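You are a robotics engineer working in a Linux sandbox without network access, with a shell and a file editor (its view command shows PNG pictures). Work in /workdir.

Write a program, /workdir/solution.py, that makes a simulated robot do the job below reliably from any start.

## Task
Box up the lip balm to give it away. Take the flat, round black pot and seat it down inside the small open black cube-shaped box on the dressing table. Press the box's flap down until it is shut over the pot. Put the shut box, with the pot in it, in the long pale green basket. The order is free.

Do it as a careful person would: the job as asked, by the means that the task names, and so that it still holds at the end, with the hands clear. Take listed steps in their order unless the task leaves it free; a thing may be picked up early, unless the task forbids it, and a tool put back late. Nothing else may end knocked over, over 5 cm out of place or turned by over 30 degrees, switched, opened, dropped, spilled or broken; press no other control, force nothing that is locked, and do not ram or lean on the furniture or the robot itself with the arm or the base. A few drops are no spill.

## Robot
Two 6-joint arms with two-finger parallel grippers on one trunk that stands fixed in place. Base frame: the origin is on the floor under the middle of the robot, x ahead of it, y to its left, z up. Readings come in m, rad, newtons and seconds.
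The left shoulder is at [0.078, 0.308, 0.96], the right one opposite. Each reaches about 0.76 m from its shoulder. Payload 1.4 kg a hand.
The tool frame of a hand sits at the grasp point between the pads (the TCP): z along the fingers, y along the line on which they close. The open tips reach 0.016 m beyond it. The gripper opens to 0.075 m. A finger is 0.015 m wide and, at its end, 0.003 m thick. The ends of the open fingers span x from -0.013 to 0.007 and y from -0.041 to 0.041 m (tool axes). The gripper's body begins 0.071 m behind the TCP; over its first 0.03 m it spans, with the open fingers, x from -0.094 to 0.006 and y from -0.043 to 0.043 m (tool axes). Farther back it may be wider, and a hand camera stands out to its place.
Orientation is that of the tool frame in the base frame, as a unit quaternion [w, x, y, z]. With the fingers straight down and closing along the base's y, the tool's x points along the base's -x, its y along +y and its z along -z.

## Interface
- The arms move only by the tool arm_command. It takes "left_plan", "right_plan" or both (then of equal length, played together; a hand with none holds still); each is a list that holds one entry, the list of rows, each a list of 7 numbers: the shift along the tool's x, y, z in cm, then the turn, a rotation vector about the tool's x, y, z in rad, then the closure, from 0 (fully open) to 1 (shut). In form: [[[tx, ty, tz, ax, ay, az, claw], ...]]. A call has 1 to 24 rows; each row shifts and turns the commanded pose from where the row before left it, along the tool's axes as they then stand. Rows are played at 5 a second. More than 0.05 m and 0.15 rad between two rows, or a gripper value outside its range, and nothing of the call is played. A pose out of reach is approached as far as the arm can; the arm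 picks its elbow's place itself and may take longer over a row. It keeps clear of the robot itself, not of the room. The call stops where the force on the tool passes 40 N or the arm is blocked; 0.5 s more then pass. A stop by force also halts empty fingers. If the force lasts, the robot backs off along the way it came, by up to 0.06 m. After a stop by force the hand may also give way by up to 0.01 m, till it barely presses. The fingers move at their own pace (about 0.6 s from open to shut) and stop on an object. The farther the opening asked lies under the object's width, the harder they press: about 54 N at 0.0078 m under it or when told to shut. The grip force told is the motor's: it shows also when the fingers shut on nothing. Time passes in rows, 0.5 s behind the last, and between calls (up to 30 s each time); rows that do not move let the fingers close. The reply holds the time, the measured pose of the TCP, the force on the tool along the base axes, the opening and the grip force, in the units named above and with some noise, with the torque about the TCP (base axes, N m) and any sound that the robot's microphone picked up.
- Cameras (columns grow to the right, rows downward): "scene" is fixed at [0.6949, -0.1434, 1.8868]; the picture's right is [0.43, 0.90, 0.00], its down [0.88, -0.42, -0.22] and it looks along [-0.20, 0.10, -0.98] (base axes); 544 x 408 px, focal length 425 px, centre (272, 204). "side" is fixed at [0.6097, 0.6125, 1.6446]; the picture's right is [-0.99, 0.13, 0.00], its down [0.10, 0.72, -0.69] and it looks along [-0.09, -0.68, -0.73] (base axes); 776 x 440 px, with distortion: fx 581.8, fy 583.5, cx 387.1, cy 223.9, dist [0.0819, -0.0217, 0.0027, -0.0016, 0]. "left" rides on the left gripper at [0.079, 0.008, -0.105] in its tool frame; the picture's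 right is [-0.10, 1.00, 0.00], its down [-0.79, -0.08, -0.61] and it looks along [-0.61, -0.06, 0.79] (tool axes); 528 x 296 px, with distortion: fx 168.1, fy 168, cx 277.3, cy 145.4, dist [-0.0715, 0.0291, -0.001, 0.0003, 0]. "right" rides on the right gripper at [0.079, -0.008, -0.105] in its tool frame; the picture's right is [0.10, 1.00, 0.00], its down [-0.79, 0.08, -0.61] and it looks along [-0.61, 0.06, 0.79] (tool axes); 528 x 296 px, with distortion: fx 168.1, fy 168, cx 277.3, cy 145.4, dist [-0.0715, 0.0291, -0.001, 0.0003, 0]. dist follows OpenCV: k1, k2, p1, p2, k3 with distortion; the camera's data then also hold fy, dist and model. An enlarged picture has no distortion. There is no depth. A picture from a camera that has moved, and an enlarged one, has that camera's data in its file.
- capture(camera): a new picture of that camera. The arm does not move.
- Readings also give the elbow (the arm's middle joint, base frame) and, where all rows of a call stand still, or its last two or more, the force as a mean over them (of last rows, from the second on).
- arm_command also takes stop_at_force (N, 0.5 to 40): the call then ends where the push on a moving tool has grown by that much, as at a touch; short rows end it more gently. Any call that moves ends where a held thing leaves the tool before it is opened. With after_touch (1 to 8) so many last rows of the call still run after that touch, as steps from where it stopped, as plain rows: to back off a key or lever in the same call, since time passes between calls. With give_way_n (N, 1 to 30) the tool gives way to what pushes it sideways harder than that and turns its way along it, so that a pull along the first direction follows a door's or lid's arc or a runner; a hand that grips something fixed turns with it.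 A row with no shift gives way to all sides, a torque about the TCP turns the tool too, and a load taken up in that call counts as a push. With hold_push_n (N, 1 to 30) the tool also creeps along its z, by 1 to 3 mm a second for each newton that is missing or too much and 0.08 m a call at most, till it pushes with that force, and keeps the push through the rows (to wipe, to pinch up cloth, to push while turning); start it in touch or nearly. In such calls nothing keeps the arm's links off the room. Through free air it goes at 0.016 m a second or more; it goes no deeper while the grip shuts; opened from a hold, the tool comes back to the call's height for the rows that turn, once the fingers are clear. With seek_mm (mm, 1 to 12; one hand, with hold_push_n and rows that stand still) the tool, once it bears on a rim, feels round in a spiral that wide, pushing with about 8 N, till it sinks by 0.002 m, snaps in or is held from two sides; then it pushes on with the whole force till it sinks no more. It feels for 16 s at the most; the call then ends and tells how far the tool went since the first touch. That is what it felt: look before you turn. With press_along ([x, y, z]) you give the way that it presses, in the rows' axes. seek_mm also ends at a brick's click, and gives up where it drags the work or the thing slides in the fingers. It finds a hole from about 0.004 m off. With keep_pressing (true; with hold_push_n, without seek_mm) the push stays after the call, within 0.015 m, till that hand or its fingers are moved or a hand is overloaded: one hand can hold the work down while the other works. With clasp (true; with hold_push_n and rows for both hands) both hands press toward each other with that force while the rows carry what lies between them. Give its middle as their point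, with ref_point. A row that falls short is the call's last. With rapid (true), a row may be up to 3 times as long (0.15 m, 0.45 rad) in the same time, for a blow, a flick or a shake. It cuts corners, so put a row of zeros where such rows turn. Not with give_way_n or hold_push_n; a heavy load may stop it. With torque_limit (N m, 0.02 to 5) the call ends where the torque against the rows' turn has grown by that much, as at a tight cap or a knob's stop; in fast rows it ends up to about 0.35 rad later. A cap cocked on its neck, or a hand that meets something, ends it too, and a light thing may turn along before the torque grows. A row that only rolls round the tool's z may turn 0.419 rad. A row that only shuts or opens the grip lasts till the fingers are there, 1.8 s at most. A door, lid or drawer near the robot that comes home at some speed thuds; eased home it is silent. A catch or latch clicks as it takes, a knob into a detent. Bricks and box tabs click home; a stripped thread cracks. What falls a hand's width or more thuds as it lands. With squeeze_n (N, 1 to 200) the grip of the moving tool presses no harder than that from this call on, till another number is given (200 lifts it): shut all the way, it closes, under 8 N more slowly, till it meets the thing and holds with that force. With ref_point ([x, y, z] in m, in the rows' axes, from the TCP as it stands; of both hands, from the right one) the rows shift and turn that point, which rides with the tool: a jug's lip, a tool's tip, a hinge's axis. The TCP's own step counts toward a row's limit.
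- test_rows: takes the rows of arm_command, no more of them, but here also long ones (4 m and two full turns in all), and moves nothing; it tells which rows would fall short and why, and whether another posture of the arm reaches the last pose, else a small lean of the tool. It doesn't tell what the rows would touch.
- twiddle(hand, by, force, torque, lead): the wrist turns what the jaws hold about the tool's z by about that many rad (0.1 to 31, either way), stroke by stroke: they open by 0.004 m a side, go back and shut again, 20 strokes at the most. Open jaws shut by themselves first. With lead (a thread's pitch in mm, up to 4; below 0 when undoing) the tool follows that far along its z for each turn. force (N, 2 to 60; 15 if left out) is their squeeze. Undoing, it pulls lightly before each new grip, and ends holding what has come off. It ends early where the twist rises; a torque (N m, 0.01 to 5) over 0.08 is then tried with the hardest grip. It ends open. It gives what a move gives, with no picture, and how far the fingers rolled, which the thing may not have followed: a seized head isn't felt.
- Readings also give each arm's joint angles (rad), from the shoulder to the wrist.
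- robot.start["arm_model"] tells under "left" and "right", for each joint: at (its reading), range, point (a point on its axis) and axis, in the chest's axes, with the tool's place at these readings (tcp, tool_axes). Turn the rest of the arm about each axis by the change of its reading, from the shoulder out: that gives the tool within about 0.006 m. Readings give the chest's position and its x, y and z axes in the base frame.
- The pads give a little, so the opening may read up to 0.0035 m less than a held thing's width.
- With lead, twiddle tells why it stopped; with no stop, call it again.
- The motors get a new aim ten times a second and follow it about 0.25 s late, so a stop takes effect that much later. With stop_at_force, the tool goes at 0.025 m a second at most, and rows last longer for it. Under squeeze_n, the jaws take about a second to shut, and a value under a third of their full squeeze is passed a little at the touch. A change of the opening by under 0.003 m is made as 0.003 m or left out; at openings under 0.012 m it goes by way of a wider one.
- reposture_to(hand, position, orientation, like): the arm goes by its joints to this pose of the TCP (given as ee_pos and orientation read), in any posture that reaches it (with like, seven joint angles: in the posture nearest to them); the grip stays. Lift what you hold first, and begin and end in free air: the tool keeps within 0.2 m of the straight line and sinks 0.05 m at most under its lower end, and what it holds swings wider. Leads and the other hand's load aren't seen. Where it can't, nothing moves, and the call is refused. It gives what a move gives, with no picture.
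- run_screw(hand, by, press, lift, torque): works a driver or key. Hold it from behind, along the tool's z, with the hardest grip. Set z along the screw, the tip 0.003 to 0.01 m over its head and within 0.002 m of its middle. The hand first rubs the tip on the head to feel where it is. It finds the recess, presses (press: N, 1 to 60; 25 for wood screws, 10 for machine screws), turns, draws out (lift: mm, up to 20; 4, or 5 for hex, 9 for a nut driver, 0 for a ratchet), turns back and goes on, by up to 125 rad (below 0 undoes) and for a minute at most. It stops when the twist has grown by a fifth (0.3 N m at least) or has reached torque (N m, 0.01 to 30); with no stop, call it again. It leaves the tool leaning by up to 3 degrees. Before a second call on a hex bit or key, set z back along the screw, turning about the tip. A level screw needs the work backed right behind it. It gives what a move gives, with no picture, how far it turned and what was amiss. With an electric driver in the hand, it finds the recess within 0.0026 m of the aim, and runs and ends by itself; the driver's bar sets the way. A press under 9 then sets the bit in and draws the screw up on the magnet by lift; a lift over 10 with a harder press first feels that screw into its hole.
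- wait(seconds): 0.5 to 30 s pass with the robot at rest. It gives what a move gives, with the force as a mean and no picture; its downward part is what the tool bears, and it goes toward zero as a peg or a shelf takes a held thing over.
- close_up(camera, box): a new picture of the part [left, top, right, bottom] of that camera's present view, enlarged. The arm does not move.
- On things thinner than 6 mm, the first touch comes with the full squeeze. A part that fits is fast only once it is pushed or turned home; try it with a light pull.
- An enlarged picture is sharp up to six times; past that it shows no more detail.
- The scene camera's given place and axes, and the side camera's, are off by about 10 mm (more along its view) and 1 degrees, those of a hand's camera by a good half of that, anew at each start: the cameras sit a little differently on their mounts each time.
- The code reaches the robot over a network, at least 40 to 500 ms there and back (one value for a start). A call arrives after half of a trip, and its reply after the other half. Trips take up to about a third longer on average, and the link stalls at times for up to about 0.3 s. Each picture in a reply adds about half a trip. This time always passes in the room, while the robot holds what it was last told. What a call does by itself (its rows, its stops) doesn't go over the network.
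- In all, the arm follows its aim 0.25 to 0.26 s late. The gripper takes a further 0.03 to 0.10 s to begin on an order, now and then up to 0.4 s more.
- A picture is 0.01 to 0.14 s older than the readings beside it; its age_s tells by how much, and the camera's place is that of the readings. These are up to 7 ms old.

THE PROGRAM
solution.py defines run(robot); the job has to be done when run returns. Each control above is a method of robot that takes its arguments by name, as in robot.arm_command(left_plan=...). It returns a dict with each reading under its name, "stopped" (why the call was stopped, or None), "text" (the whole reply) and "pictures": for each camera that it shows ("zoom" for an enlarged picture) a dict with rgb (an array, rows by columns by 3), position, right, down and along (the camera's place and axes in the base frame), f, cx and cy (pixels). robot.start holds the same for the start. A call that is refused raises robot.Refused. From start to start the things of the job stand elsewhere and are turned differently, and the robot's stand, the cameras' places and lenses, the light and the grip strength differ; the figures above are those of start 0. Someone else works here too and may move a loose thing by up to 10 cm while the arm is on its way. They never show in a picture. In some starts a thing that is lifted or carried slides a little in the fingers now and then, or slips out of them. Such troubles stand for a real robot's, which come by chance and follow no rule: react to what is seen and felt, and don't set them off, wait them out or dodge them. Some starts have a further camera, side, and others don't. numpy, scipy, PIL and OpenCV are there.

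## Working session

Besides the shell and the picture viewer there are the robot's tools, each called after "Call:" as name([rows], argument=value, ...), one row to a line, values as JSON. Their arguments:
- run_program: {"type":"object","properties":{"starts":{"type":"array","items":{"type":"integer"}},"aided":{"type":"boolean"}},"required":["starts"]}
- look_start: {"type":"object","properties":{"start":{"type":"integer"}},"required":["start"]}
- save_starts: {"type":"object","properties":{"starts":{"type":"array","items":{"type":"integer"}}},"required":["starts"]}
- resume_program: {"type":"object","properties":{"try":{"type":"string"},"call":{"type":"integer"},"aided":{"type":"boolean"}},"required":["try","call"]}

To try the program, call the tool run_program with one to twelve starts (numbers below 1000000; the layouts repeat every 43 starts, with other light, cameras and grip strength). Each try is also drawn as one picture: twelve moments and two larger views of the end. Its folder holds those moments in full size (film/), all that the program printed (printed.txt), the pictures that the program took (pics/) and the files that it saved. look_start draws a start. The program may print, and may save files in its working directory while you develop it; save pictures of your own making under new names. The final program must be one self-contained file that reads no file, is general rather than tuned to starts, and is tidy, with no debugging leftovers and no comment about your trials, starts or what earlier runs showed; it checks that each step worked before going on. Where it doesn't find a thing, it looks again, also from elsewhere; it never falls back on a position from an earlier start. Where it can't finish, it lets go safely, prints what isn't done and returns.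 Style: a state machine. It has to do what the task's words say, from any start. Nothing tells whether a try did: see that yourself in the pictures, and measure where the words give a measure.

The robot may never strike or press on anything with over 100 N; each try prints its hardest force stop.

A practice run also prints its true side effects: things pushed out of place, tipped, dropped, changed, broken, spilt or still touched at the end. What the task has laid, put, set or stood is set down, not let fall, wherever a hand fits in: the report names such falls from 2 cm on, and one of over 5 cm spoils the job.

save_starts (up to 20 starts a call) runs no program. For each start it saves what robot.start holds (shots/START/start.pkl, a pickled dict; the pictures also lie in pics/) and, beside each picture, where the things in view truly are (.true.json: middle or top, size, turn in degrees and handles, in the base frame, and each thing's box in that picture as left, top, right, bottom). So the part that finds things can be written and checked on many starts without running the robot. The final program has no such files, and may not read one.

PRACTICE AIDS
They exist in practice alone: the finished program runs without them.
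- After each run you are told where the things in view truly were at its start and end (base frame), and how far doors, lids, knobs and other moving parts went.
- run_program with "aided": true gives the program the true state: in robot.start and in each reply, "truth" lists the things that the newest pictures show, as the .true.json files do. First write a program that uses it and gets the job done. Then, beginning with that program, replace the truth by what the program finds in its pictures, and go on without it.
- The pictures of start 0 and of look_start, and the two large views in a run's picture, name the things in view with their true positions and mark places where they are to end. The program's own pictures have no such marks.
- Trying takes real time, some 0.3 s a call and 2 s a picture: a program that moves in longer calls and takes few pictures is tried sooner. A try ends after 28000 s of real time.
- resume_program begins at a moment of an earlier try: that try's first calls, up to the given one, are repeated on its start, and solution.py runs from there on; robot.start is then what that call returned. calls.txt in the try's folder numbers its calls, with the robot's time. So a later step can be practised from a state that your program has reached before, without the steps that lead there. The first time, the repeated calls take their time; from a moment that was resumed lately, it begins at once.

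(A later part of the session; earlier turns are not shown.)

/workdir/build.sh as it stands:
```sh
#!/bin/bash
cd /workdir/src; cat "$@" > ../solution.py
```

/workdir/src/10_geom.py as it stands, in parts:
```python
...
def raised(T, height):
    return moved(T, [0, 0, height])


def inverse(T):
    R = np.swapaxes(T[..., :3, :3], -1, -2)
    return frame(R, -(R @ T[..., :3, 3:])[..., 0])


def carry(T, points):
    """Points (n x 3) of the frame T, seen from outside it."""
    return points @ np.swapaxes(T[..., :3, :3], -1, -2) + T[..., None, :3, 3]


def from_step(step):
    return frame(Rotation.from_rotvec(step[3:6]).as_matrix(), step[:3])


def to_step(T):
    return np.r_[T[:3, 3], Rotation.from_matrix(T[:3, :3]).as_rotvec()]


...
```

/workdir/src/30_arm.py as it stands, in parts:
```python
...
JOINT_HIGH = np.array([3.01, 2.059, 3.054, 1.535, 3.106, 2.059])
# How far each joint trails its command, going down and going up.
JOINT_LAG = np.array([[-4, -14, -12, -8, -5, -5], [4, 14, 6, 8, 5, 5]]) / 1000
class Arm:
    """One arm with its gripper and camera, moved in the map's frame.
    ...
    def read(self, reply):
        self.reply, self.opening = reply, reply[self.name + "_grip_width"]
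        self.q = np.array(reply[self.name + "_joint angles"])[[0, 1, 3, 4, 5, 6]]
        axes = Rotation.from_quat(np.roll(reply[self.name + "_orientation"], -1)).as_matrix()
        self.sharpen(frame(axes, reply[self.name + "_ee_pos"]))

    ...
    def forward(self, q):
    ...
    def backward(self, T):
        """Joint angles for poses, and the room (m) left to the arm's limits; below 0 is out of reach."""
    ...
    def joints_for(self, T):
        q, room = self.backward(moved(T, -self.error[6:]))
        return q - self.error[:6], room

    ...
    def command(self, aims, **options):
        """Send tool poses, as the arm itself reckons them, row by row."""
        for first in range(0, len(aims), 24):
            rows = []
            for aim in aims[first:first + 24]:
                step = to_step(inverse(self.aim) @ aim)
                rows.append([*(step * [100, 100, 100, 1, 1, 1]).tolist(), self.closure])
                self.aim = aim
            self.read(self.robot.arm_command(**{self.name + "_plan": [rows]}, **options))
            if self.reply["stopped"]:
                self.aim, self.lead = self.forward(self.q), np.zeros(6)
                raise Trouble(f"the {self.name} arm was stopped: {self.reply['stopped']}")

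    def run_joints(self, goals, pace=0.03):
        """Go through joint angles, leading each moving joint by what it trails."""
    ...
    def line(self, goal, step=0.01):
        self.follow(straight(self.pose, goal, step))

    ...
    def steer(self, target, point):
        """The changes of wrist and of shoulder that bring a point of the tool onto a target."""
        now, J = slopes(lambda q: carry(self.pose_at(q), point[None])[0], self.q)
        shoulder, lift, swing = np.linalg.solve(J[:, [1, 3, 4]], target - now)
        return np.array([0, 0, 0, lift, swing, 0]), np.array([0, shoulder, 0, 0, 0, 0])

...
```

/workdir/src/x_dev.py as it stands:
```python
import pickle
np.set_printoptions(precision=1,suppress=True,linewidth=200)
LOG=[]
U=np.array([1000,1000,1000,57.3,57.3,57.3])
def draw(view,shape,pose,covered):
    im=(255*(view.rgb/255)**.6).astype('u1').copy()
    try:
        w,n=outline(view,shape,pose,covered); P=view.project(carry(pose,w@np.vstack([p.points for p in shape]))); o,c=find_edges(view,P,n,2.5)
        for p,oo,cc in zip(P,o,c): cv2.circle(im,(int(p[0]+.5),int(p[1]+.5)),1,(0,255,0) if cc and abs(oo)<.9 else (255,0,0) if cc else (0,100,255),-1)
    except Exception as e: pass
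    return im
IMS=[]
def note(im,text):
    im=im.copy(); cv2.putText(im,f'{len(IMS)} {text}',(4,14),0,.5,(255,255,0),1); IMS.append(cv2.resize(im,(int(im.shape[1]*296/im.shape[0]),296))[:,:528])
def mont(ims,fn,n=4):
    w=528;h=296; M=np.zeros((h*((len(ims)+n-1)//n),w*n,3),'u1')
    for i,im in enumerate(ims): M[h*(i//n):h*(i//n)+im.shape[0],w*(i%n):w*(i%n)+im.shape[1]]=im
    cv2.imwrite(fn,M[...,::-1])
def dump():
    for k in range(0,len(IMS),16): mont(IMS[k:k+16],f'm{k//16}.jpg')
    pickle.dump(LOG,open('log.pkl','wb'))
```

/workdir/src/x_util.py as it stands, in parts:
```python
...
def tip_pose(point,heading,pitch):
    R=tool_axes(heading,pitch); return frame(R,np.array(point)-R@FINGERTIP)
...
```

```bash
cd /workdir; for s in 17 38 5; do cat runs/012_start$s/out.txt | sed 's/  */ /g'; done; tail -3 runs/012_start5/calls.txt | cut -c1-400
```

```text
[-0.003, 0.0, 1.0, 0.004]
room 0.07406025726103133
fast [-0.9 -0.1 1.1] [ 0.4 -0.5 -10.9] [ 0.1 16.3 -4.9 1.1 0. 0.1]
fast [ 0.9 -0.2 0.8] [-0.7 -0.3 -8.1] [ 0.6 16. -5.6 9.8 0.8 0.7]
fast [-0.8 -0.3 3.6] [ 0.2 0.1 -12. ] [ 0.8 18.5 0.6 -1.9 -0.1 0.6]
fast [-0.7 -0.2 5.4] [ 0.8 -0.1 -12.5] [ 1.1 22.8 -1.8 -1.3 -0. 0.6]
fast [ 0.2 -0.4 1.1] [-0.3 0.3 -8.5] [ 1.3 15.4 -3.1 2.5 -1.5 0.6]
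fast [-0.2 0.3 4.2] [ -0.2 -0.6 -11.8] [ 0.4 20.5 -1.7 -0.5 -1.4 0.3]
fast [0.7 0.2 0.4] [ 0. -0.2 -6.2] [ 1.1 12.5 0.7 0.6 1. 0.2]
fast [ 0.3 -0. 0.9] [ 0.1 0.1 -8.3] [ 1.1 14.1 -0.8 2.3 0.5 0.2]
fast [1.2 0. 4.3] [ -0.6 0.3 -10. ] [ 0.2 18.2 4. 2.2 -1.4 1.4]
slow [-1. -0.3 2.3] [-0. 0.5 -9.2] [ 0.7 15.4 2.2 -2.7 -1.5 2.2]
slow [-1.8 0.5 -0.8] [ 0.8 -0.3 -6.9] [-0.7 8.6 4.7 -9. -1.7 0.2]
slow [1. 0.2 2. ] [-0.8 0.7 -7.3] [-0.1 12.9 6.8 -3.4 0.1 0. ]
slow [-1.2 -0.3 0.2] [ 0.5 0.2 -6. ] [ -0.2 9.2 7.7 -11.4 -2.3 0. ]
slow [0.6 0.1 2. ] [-0.2 -0. -6.5] [-1.5 11.3 10. -8.7 -5.1 -0.9]
slow [ 0.7 -0.1 4.4] [-1. 0. -9.] [-1.2 15.4 11.2 -7.9 -5. -1.6]
slow [-0.4 0.2 2. ] [-0.1 0.2 -7.2] [ -1.5 9. 15.6 -15.6 -4.5 -0.5]
slow [-0.4 0.4 2.5] [-0.6 -0. -7.7] [ -2.1 9.1 17.2 -18.5 -4.3 -0.4]
slow [-0.4 -0.1 1.3] [ 0.3 0.2 -4.5] [ -1.8 7. 17.2 -19.4 -5. -0.2]
big [-0. 0.3 1.6] [ 0.3 0.1 -6. ] [ -2.8 8.7 14.3 -15.8 -5.5 0.6]
big [-0.2 -0.3 3. ] [-1. 0.4 -8. ] [ -2.7 11.4 13.8 -15.9 -8.5 1.2]
big [0.2 0.1 3.7] [-0. 0. -9.5] [ -3.6 11.9 15.6 -16.5 -10. -0.1]
big [-1.5 0.3 2. ] [ 0.7 0.4 -4.2] [ -4.4 11.1 10.7 -18.6 -10.6 0.2]
big [0.3 0.4 4. ] [-0.3 0.1 -9.2] [ -4.8 15.7 8.4 -12.2 -10.3 -0.1]
big [0.3 0.2 3.2] [-0.1 0.3 -8.4] [ -4.8 13.4 10.1 -13.3 -9.9 -0.2]
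big [0.2 0.4 4.3] [-0.4 -0.1 -9.3] [ -6.5 14.3 12.6 -15.5 -12.9 -1.2]
big [0.5 0.1 2.4] [-0.3 -0.2 -5.5] [ -6.3 10.8 12.7 -13.6 -13.3 -2.1]
big [0.2 0.3 3.7] [-1.2 0.1 -8.5] [ -7. 13.5 11.9 -12.6 -13.5 -2. ]
[-0.003, -0.002, 1.0, 0.004]
room 0.07416806207069504
fast [-0.9 -0.6 0.6] [ 1. 0.4 -9.2] [ 1.2 16.3 -1.2 -2.8 -0.3 0.2]
fast [-1.2 -0.5 -1.2] [ 0.5 0.2 -8.5] [-0.5 14. -3.4 -1.6 -3.9 0.1]
fast [ 0. -0.3 -0.4] [ -0.3 0.5 -10.8] [ 0.3 15.2 -3.3 0.4 -2.5 -0. ]
fast [ 0.7 -0.3 -0.1] [ 0.4 0.4 -9.1] [ 0.6 15.6 -2.7 2.7 -2.9 0.1]
fast [ 0. 0.6 -2.8] [ 0.3 -0.2 -6.3] [-1.1 10.9 -3.2 2.1 -3.4 -0.2]
fast [ 0.2 0.3 -2.7] [ 0. 0. -5.3] [-0.2 10.3 -1.6 1.5 -0.1 0.2]
fast [-1. -0.3 3. ] [ -0.2 0.6 -10.9] [ 0.4 21.2 -2.8 -2.1 -0.6 1. ]
fast [ 1.5 -0.4 3. ] [ -0.9 0.7 -12.2] [ 0.8 20.5 -1.1 4.4 -1.8 -0.4]
fast [-0. 0.1 3.2] [ -1.2 0.2 -13.8] [ 0.6 20.3 0.1 0.4 -0.5 0.5]
slow [-0.4 0.4 -1.5] [-1.2 0.4 -8.3] [-0.2 10.5 3.3 -4.5 -0.7 -0.1]
slow [-0.5 0.1 -1.5] [-0.3 0.3 -9.2] [-0.3 10.8 2.4 -4.3 -2.7 0.2]
slow [-0.2 0.8 -1.2] [ 0.3 0.1 -6.4] [ -1.6 7.9 10.4 -12.7 -2.2 0.5]
slow [ 0.5 0.3 -0.4] [-0.2 0.2 -5.9] [-1.8 10.4 8. -7.6 -2.9 0.2]
slow [-1. 0.5 -3. ] [ 0.7 -0.3 -5.1] [ -2.4 4.5 10.9 -16. -2.3 -0.5]
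slow [ 0.5 -0.1 0.7] [-0.2 0.1 -7.4] [-2.2 12.2 8.4 -9.4 -3.4 -0.5]
slow [0.6 0.4 0.8] [-0.4 -0.1 -8.8] [ -3.4 11.2 10.9 -10.1 -3.9 -0.4]
slow [-0. -0. -0.3] [ 0.1 0.4 -7.1] [ -3.1 8.4 12.7 -13.3 -4.1 0.3]
slow [ 0.8 -0.1 1.1] [-0.4 0.1 -7.4] [ -2.9 8.6 18.3 -15.5 -4.2 -0.2]
big [-1. 0.1 -0.1] [ 0.1 0.3 -7. ] [ -3.5 9. 12.5 -15.4 -5.1 -0.6]
big [-1. 0.8 -0.1] [-0.4 -0.1 -8.2] [ -5.4 6. 18.8 -21.7 -6.5 -1.3]
big [ 1.1 -0. 1.6] [-0.1 0.2 -8.6] [ -4. 8.8 19.7 -16.3 -4.7 -1. ]
big [-0.7 0.1 1.7] [-0.4 0.1 -7.9] [ -5. 10.5 16.2 -17.4 -7.4 -2.3]
big [-0.3 -0. -1.3] [-0.4 0.2 -5. ] [ -5.3 4.8 16.8 -18.2 -8.2 -1.5]
big [-0.5 0. 0.7] [ 0.3 -0.1 -8.2] [ -5.5 8.1 17.6 -20.9 -8.2 0.2]
big [ 0.4 -0.1 1.8] [-0.3 -0.1 -7.8] [ -5.4 12.1 12.9 -13.3 -8.4 -0.4]
big [-0.7 0.2 0.8] [ 0.6 -0.1 -5.8] [ -6.2 10.5 12.1 -16.3 -8.9 -0. ]
big [-0.5 0.1 0.9] [-0. -0.1 -7.6] [ -6.6 11.3 11.1 -16. -10.3 -1.2]
[-0.001, -0.001, 1.0, 0.007]
room 0.07429200790913887
fast [-0.9 -1.3 -0.6] [ 0.3 0.4 -7.8] [ 3.2 17. -5.7 1.8 2. 1. ]
fast [ 0.9 -1.9 -1.1] [-0.2 1.3 -7.9] [ 3.9 10.9 6.2 -2.3 0.9 2.6]
fast [-0.2 0.1 2.9] [ -0.8 0.6 -10.4] [ 1.4 18.1 6.4 -5.2 -1.6 1.8]
fast [-1.5 0.5 -1.8] [ 0.7 0.8 -8. ] [ 0.6 14.3 -4.6 -0.2 -1.4 1.3]
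fast [0. 1.8 0.5] [ 0.6 -0.4 -8.3] [-2.3 14.7 4.3 -6.6 -0.2 0.9]
fast [-0.6 0.1 5.7] [ 0.3 0. -15. ] [ -0.7 23. 6.6 -11.9 0.2 -0.1]
fast [ 1.2 0.7 -0.9] [-0.1 -0.5 -7.4] [-2.7 12.1 4. -2.6 -1.6 -0.7]
fast [-0.3 -0.7 -2. ] [ 0.7 -0.3 -6.2] [-0.2 10.5 3.3 -5.4 0.2 -0.5]
fast [ 2.6 -0.8 2.8] [ -2.7 0.4 -12. ] [ 0.1 15.7 11.5 -2. -2.2 0.2]
slow [-0. -0. -0.4] [-0.1 0.3 -8.2] [-0.9 11. 8.7 -3.7 -3.1 0.8]
slow [-3. 0.3 -1. ] [ 1. 0.2 -7.2] [-1.5 13.2 1.2 -9.3 -2.9 -0. ]
slow [-0.1 0.3 1.2] [-0.2 0.4 -8.5] [-1.6 16.9 1.9 -4.8 -2.1 -0.2]
slow [ 0.2 -0. -0.2] [ 0.4 1. -9.6] [-1.5 13.2 4.6 -6.8 -2.7 0. ]
slow [-0.6 0.6 2.2] [ 0.1 -0. -8. ] [-2.8 18.6 2.1 -7. -2.3 1.2]
slow [-0.1 0.6 0.4] [ 1.6 -0.6 -6.5] [ -3. 9.4 15.4 -20.4 -0.8 1.1]
slow [1.3 0.8 2.3] [ 0.4 -0.6 -10.7] [ -3.5 13.2 14.9 -13.8 1.3 1.3]
slow [-0.1 -0. 1.4] [ 0.1 -0.3 -7.9] [ -3.1 12.8 12. -13.5 1.3 3.9]
slow [ 0.2 -0.1 1.7] [ 0.1 0.1 -8.5] [ -3.8 13. 12.6 -13.2 -2.6 1.1]
big [-0.3 0.3 0.6] [ -0.2 -0.2 -10.5] [ -4.7 11.7 11. -13.2 -2.9 1.3]
big [ 0.5 -0.2 -0.8] [ 0. -0.1 -7.2] [ -3.7 3.9 23. -22.2 -3.1 0.6]
big [-0.2 0.2 0.8] [ 0.3 0.4 -7.2] [ -4.2 7.4 21.7 -22.7 -3.1 0.1]
big [-1. 0.5 0. ] [ 0. 0.5 -8.3] [ -4.4 9.2 14.5 -19.4 -1.2 -0.1]
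big [ 0.9 -0.5 -1.6] [ 0.5 0.3 -4.9] [ -3.6 1. 26.1 -25.6 -2.3 1.8]
big [-0.6 0.1 2.9] [ 0.2 -0.2 -9.8] [ -5.1 13.2 17. -20.6 -5.5 0.5]
big [-0.1 0.2 -0.4] [-0.1 0. -4.3] [ -5.5 5.9 20.1 -23.2 -5.7 0.2]
big [ 0.2 -0.6 2.4] [-0.2 0.5 -8.3] [ -3.8 11.2 19.8 -21.8 -4.8 0.2]
big [0.6 0.8 0.6] [-0.5 -0.2 -8.7] [ -7. 4.6 27.1 -26.9 -7.1 1.8]
54 114.1 s arm_command
55 116.8 s arm_command
56 118.5 s arm_command
```

```bash
cd /workdir && python3 - <<'EOF'
s=open('src/30_arm.py').read()
s=s.replace('''                step = to_step(inverse(self.aim) @ aim)
                rows.append([*(step * [100, 100, 100, 1, 1, 1]).tolist(), self.closure])
                self.aim = aim
''','''                row = np.round(to_step(inverse(self.aim) @ aim) * ROW_UNITS * ROW_GRAIN) / ROW_GRAIN
                rows.append([*row.tolist(), self.closure])
                self.aim = self.aim @ from_step(row / ROW_UNITS)
''')
s=s.replace('''# How far each joint trails''','''ROW_UNITS = np.array([100, 100, 100, 1, 1, 1])
ROW_GRAIN = np.array([100, 100, 100, 1000, 1000, 1000])
# How far each joint trails''')
open('src/30_arm.py','w').write(s)
EOF
cat > src/x_exp4.py <<'EOF'
def job(robot):
    rng=np.random.default_rng(1); print(robot.start['left_orientation'],robot.start['left_ee_pos'])
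    print(robot.test_rows(left_plan=[[[0,0,0,0,0,0,0]]])['text']); print(robot.test_rows(left_plan=[[[-100,0,0,0,0,0,0]]])['text'])
    a=Arm(robot,'left'); hd=-.45; E=np.eye(6); pt=np.array([.018,0,.031])
    P=tip_pose([.555,.04,.85],hd,np.radians(38)); print('room',a.joints_for(P)[1]); a.run_joints([a.joints_for(raised(P,.03))[0]]); a.line(P)
    tgt=carry(a.pose,pt[None])[0]; c=a.backward(a.aim)[0]-a.lead*[1,0,1,1,1,1]
    def send(L): a.command(list(a.forward(np.array(L))))
    def miss(): w,s=a.steer(tgt,pt); return np.r_[w[3]*.22,w[4]*.17,s[1]*.55]*1000
    for name,up,dn in(('slow',[.05]*3,[.02,.015,.01,.005,0,0,0]),('big',[.04,.07,.07],[.04,.03,.02,.01,0,0,0])):
        rows=[]
        for k in range(9):
            send([c-E[1]*u for u in up]+[c-E[1]*u for u in dn]); m1=miss(); lead=(c-a.q)*1000
            send([c+E[1]*u for u in(.005,.01,.014,.014,.014)]); m2=miss()
            print(name,m1,m2-m1,lead); 
            if k>=1: c=c+np.array([0,0,0,m1[0]/220,m1[1]/170,0])*.6
    print(robot.test_rows(left_plan=[[[0,0,100,0,0,0,0]]])['text'], (a.aim@[0,0,1,1])*1000)
EOF
./build.sh 10_geom.py 20_vision.py 30_arm.py x_dev.py x_util.py x_exp4.py
```

```text
(no output)
```

Call:
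run_program(starts=[5])

```text
start 5: the program ran to its end; ended at 87 s after 41 calls; force stops 0; side effects: none; picture: runs/013_start5/film.png
truly, at the start (base frame, m): lip balm pot middle [0.63, 0.2, 0.764], turned -90.0 degrees; lip balm box middle [0.69, -0.082, 0.77], turned -6.0 degrees; lip balm box flap middle [0.693, -0.056, 0.813], turned to 105.0 degrees (shut 0.0, open 170.0); give away basket top [0.642, -0.265, 0.752], turned 12.0 degrees; give away basket middle [0.642, -0.265, 0.778], turned 12.0 degrees
truly, at the end (base frame, m): lip balm pot middle [0.63, 0.2, 0.764], turned -90.0 degrees; lip balm box middle [0.69, -0.082, 0.77], turned -6.0 degrees; lip balm box flap middle [0.693, -0.056, 0.813], turned to 105.0 degrees (shut 0.0, open 170.0); give away basket top [0.642, -0.265, 0.752], turned 12.0 degrees; balm pot lid middle [0.63, 0.2, 0.774], turned -90.0 degrees; keep basket middle [0.63, 0.2, 0.778], turned -90.0 degrees; give away basket middle [0.642, -0.265, 0.778], turned 12.0 degrees; round liquid lipstick middle [0.796, 0.248, 0.758], turned -139.0 degrees; round liquid lipstick wand cap middle [0.81, 0.232, 0.758], turned -139.0 degrees; lipstick carton flap middle [0.809, 0.348, 0.832], turned to -0.0 degrees (shut 0.0, open 170.0); lipstick carton middle [0.809, 0.348, 0.792], turned -86.0 degrees; swatch tile middle [0.935, 0.143, 0.753], turned 0.0 degrees; clear-topped lipstick cap middle [0.8, 0.37, 0.803], turned -86.0 degrees; lipstick carton flap middle [0.836, 0.35, 0.832], turned to -0.0 degrees (shut 0.0, open 170.0); lipstick carton middle [0.836, 0.35, 0.792], turned -86.0 degrees; clear-topped lipstick cap middle [0.799, 0.389, 0.803], turned -86.0 degrees
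truly, parts that move: lip balm box flap turns from 0 (shut) to 170 (open) degrees: 105 at the start, 105 to 105 on the way, 105 at the end; lipstick carton flap turns from 0 (shut) to 170 (open) degrees: -0 at the start, -0 to -0 on the way, -0 at the end; lipstick carton flap turns from 0 (shut) to 170 (open) degrees: -0 at the start, -0 to -0 on the way, -0 at the end
```

```bash
cd /workdir && cat runs/013_start5/out.txt | head -80 && cat src/10_geom.py
```

```text
[-0.001, -0.001, 1.0, 0.007] [0.2762, 0.4425, 0.9791]
every row is in reach
left hand would fall short: row 1 (row 1: joint 4 at its end (1 is at the shoulder); short by 0.85 m and 0.0 rad; no clear posture reaches the last pose from here)
room 0.07429200790913887
slow [-0.7 -0.4 -3.4] [ 0.6 -0.  -3.8] [ 0.9 12.1 -5.2  2.2  0.6  1.6]
slow [ 1.  -1.3 -0.6] [-1.2  1.  -8.1] [ 2.9 14.2  1.9  2.3  0.9  2. ]
slow [-1.   0.2 -0.4] [ -1.6  -0.  -10.7] [ 0.5 13.4  4.4 -6.5 -1.8  1.1]
slow [-0.7  0.3 -2.2] [ 0.6  0.1 -9.1] [-0.1 14.3 -5.4  2.3 -2.9 -0.2]
slow [0.6 0.8 1.3] [-1.1 -0.4 -9.9] [-1.1 16.5  4.4 -4.  -2.1 -1.4]
slow [-1.5  0.2 -1.3] [ 0.4  0.1 -7.2] [ 0.1 14.4 -1.6 -5.5  1.1 -0.5]
slow [ 0.9  0.4 -2.3] [-0.5 -0.3 -7.1] [-0.8 11.1  1.7 -2.3  1.3  1.1]
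slow [ 0.1  0.7 -3. ] [ 1.  -1.2 -5.8] [ -1.4   5.9  10.5 -12.7   2.8   2.5]
slow [1.3 0.1 0.4] [ -2.1  -1.1 -11.2] [-0.5 11.7 11.6 -8.1  3.7 -0.1]
big [-0.2 -1.  -3.4] [ 0.6  0.  -4.9] [ 0.3  6.9  6.9 -6.5  0.7  3.2]
big [-0.8 -1.   0.1] [ -1.4  -0.  -11. ] [ 0.7 16.2  0.1 -1.9  2.4  3.3]
big [-1.2 -0.4  0.4] [  0.2   0.7 -10.1] [ 0.5 16.9 -0.2 -5.5  0.9  0.9]
big [ 0.2 -0.5 -2. ] [ 0.1  0.7 -8.9] [ 0.7 12.1  0.4 -3.2 -0.7  1. ]
big [-1.1  0.9 -0.6] [-0.1 -0.4 -7.5] [-1.7 16.9 -4.7 -3.2 -0.8  1.6]
big [ 0.2 -0.2 -0.4] [ 0.5 -0.  -8.4] [ 0.6 14.4  2.1 -7.4  2.3  0.8]
big [ 0.3 -0.   1.7] [  1.2  -0.4 -11. ] [-1.4 17.8  3.  -7.1 -2.8  1.7]
big [1.2 0.  1.1] [ -1.   -0.4 -11.8] [-1.3 16.1  4.5 -4.  -2.4  1.8]
big [-1.2 -0.5 -2.2] [ 0.6  0.2 -7.9] [-0.6 13.4 -3.  -3.5 -3.3  1.7]
left hand would fall short: row 1 (row 1: the arm is stretched; short by 0.846 m and 0.0 rad; no clear posture reaches the last pose from here) [1081.8 -212.1   44.8 1000. ]
"""Box up the lip balm: pot into the box, flap shut, box into the green basket.

The scene camera gives a map of the table. Each hand camera ties its arm to that
map at the thing to be handled. A planner picks the hand, the grip and the way,
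and a state machine (class Job) runs the steps and checks each one.
Poses are 4 x 4 matrices; lengths are in metres and angles in radians.
"""
from collections import namedtuple

import cv2
import numpy as np
from scipy.spatial.transform import Rotation

TABLE = 0.75
POT_RADIUS, POT_HEIGHT = 0.0185, 0.027
BOX_HALF, BOX_HEIGHT, FLAP_LENGTH = 0.0216, 0.0416, 0.0435
FLAP_OPEN = np.radians(105)
BASKET_HEIGHT, BASKET_FLOOR = 0.056, 0.002
GREEN_HALF, WHITE_HALF = np.array([0.1275, 0.0415]), np.array([0.128, 0.088])
FULL_OPENING = 0.075


class Trouble(Exception):
    """A step did not work out; the job is surveyed anew."""


# ------------------------------------------------------------------ geometry

def turn(axis, angle):
    """Rotation matrices about axis 0, 1 or 2, for any array of angles."""
    angle = np.asarray(angle, float)
    i, j = (axis + 1) % 3, (axis + 2) % 3
    R = np.zeros(angle.shape + (3, 3))
    R[..., axis, axis] = 1
    R[..., i, i] = R[..., j, j] = np.cos(angle)
    R[..., j, i], R[..., i, j] = np.sin(angle), -np.sin(angle)
    return R


def frame(R, p):
    p = np.asarray(p, float)
    T = np.zeros(np.broadcast_shapes(R.shape[:-2], p.shape[:-1]) + (4, 4))
    T[..., :3, :3], T[..., :3, 3], T[..., 3, 3] = R, p, 1
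    return T


def upright(x, y, z, yaw):
    return frame(turn(2, yaw), np.stack(np.broadcast_arrays(x, y, z), -1))


def moved(T, shift):
    return frame(T[..., :3, :3], T[..., :3, 3] + shift)


def raised(T, height):
    return moved(T, [0, 0, height])


def inverse(T):
    R = np.swapaxes(T[..., :3, :3], -1, -2)
    return frame(R, -(R @ T[..., :3, 3:])[..., 0])


def carry(T, points):
    """Points (n x 3) of the frame T, seen from outside it."""
    return points @ np.swapaxes(T[..., :3, :3], -1, -2) + T[..., None, :3, 3]


def from_step(step):
    return frame(Rotation.from_rotvec(step[3:6]).as_matrix(), step[:3])


def to_step(T):
    return np.r_[T[:3, 3], Rotation.from_matrix(T[:3, :3]).as_rotvec()]


def yaw_of(T):
    return np.arctan2(T[..., 1, 0], T[..., 0, 0])


def wrap(angle, period=2 * np.pi):
    return (angle + period / 2) % period - period / 2


def tool_axes(heading, pitch):
    """Fingers leaning from straight down toward `heading`, closing level."""
    return turn(2, heading) @ turn(1, -np.asarray(pitch)) @ np.diag([-1.0, 1, -1])


def straight(start, end, step=0.01):
    """Poses along the straight line after `start`, up to `end`."""
    change = to_step(inverse(start) @ end)
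    count = int(max(np.linalg.norm(change[:3]) / step, np.linalg.norm(change[3:]) / 0.07)) + 1
    return np.array([start @ from_step(change * (i + 1) / count) for i in range(count)])


def grid(*axes):
    return [a.ravel() for a in np.meshgrid(*axes, indexing="ij")]


def corners(x, y, z):
    return np.stack(grid(x, y, z), 1).astype(float)


def slopes(function, x, step=1e-5):
    """A function's value at x and its Jacobian there."""
    value = function(x)
    return value, np.stack([(function(x + d) - value) / step for d in np.eye(len(x)) * step], 1)


# -------------------------------------------------------------------- shapes
# A shape is a list of convex parts. Flat parts have a normal, since they look
# pale when seen edge on. The box's hinge lies on its +x side.

Part = namedtuple("Part", "points normal", defaults=[None])
HINGE = np.array([0.0211, 0, BOX_HEIGHT])
# Sections of a finger: z, front x, back x, inner and outer y beyond half the opening.
FINGER = np.array([[16, 6.6, -4, 0.1, 2.8], [13, 6.8, -8.5, 0, 3.3], [-11, 6.8, -27.2, 0.4, 7.5],
                   [-38, 7.1, -54.1, 2.7, 18.5], [-62, 7.1, -94, 2.7, 28]]) / 1000
FINGERTIP = np.array([0.0068, 0, 0.016])


def flap_axes(angle):
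    """From the hinge along the flap, and out of its outer face."""
    return (np.array([-np.cos(angle), 0, np.sin(angle)]),
            np.array([np.sin(angle), 0, np.cos(angle)]))


def box_shape(angle):
    sides = [-BOX_HALF, BOX_HALF]
    wall = corners([BOX_HALF], sides, [0, BOX_HEIGHT - 0.0005])
    parts = [Part(wall @ R.T, R[:, 0]) for R in turn(2, np.arange(4) * np.pi / 2)]
    parts.append(Part(corners(sides, sides, [BOX_HEIGHT - 0.0005])))
    along, out = flap_axes(angle)
    flap = HINGE + corners([-0.001, FLAP_LENGTH], sides, [-0.0004, 0.0004]) @ np.array(
        [along, [0, 1, 0], out])
    return parts + [Part(flap, out), Part(flap, -out)]


def pot_shape(_=None):
    rim = turn(2, np.arange(40) * np.pi / 20)[:, :, 0]
    rings = [(0.0018, 0), (0.0006, 0.0012), (0, 0.017), (0, POT_HEIGHT - 0.0012), (0.001, POT_HEIGHT)]
    return [Part(np.vstack([rim * (POT_RADIUS - less) + [0, 0, z] for less, z in rings]))]


def finger_sections(opening, side):
    return np.array([corners([front, back], [side * (opening / 2 + inner), side * (opening / 2 + outer)], [z])
                     for z, front, back, inner, outer in FINGER])


def finger_shape(opening, roots=False):
    spans = [(0, 3), (2, 4), (3, 5)][:3 if roots else 2]
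    return [Part(np.vstack(finger_sections(opening, side)[a:b])) for side in (-1, 1) for a, b in spans]


def gripper_shape(opening):
    body = Part(corners([-0.094, 0.004], [-0.05, 0.05], [-0.09, -0.056]))
    return finger_shape(opening, roots=True) + [body]


def placed(T, shape):
    return [Part(carry(T, part.points)) for part in shape]
```

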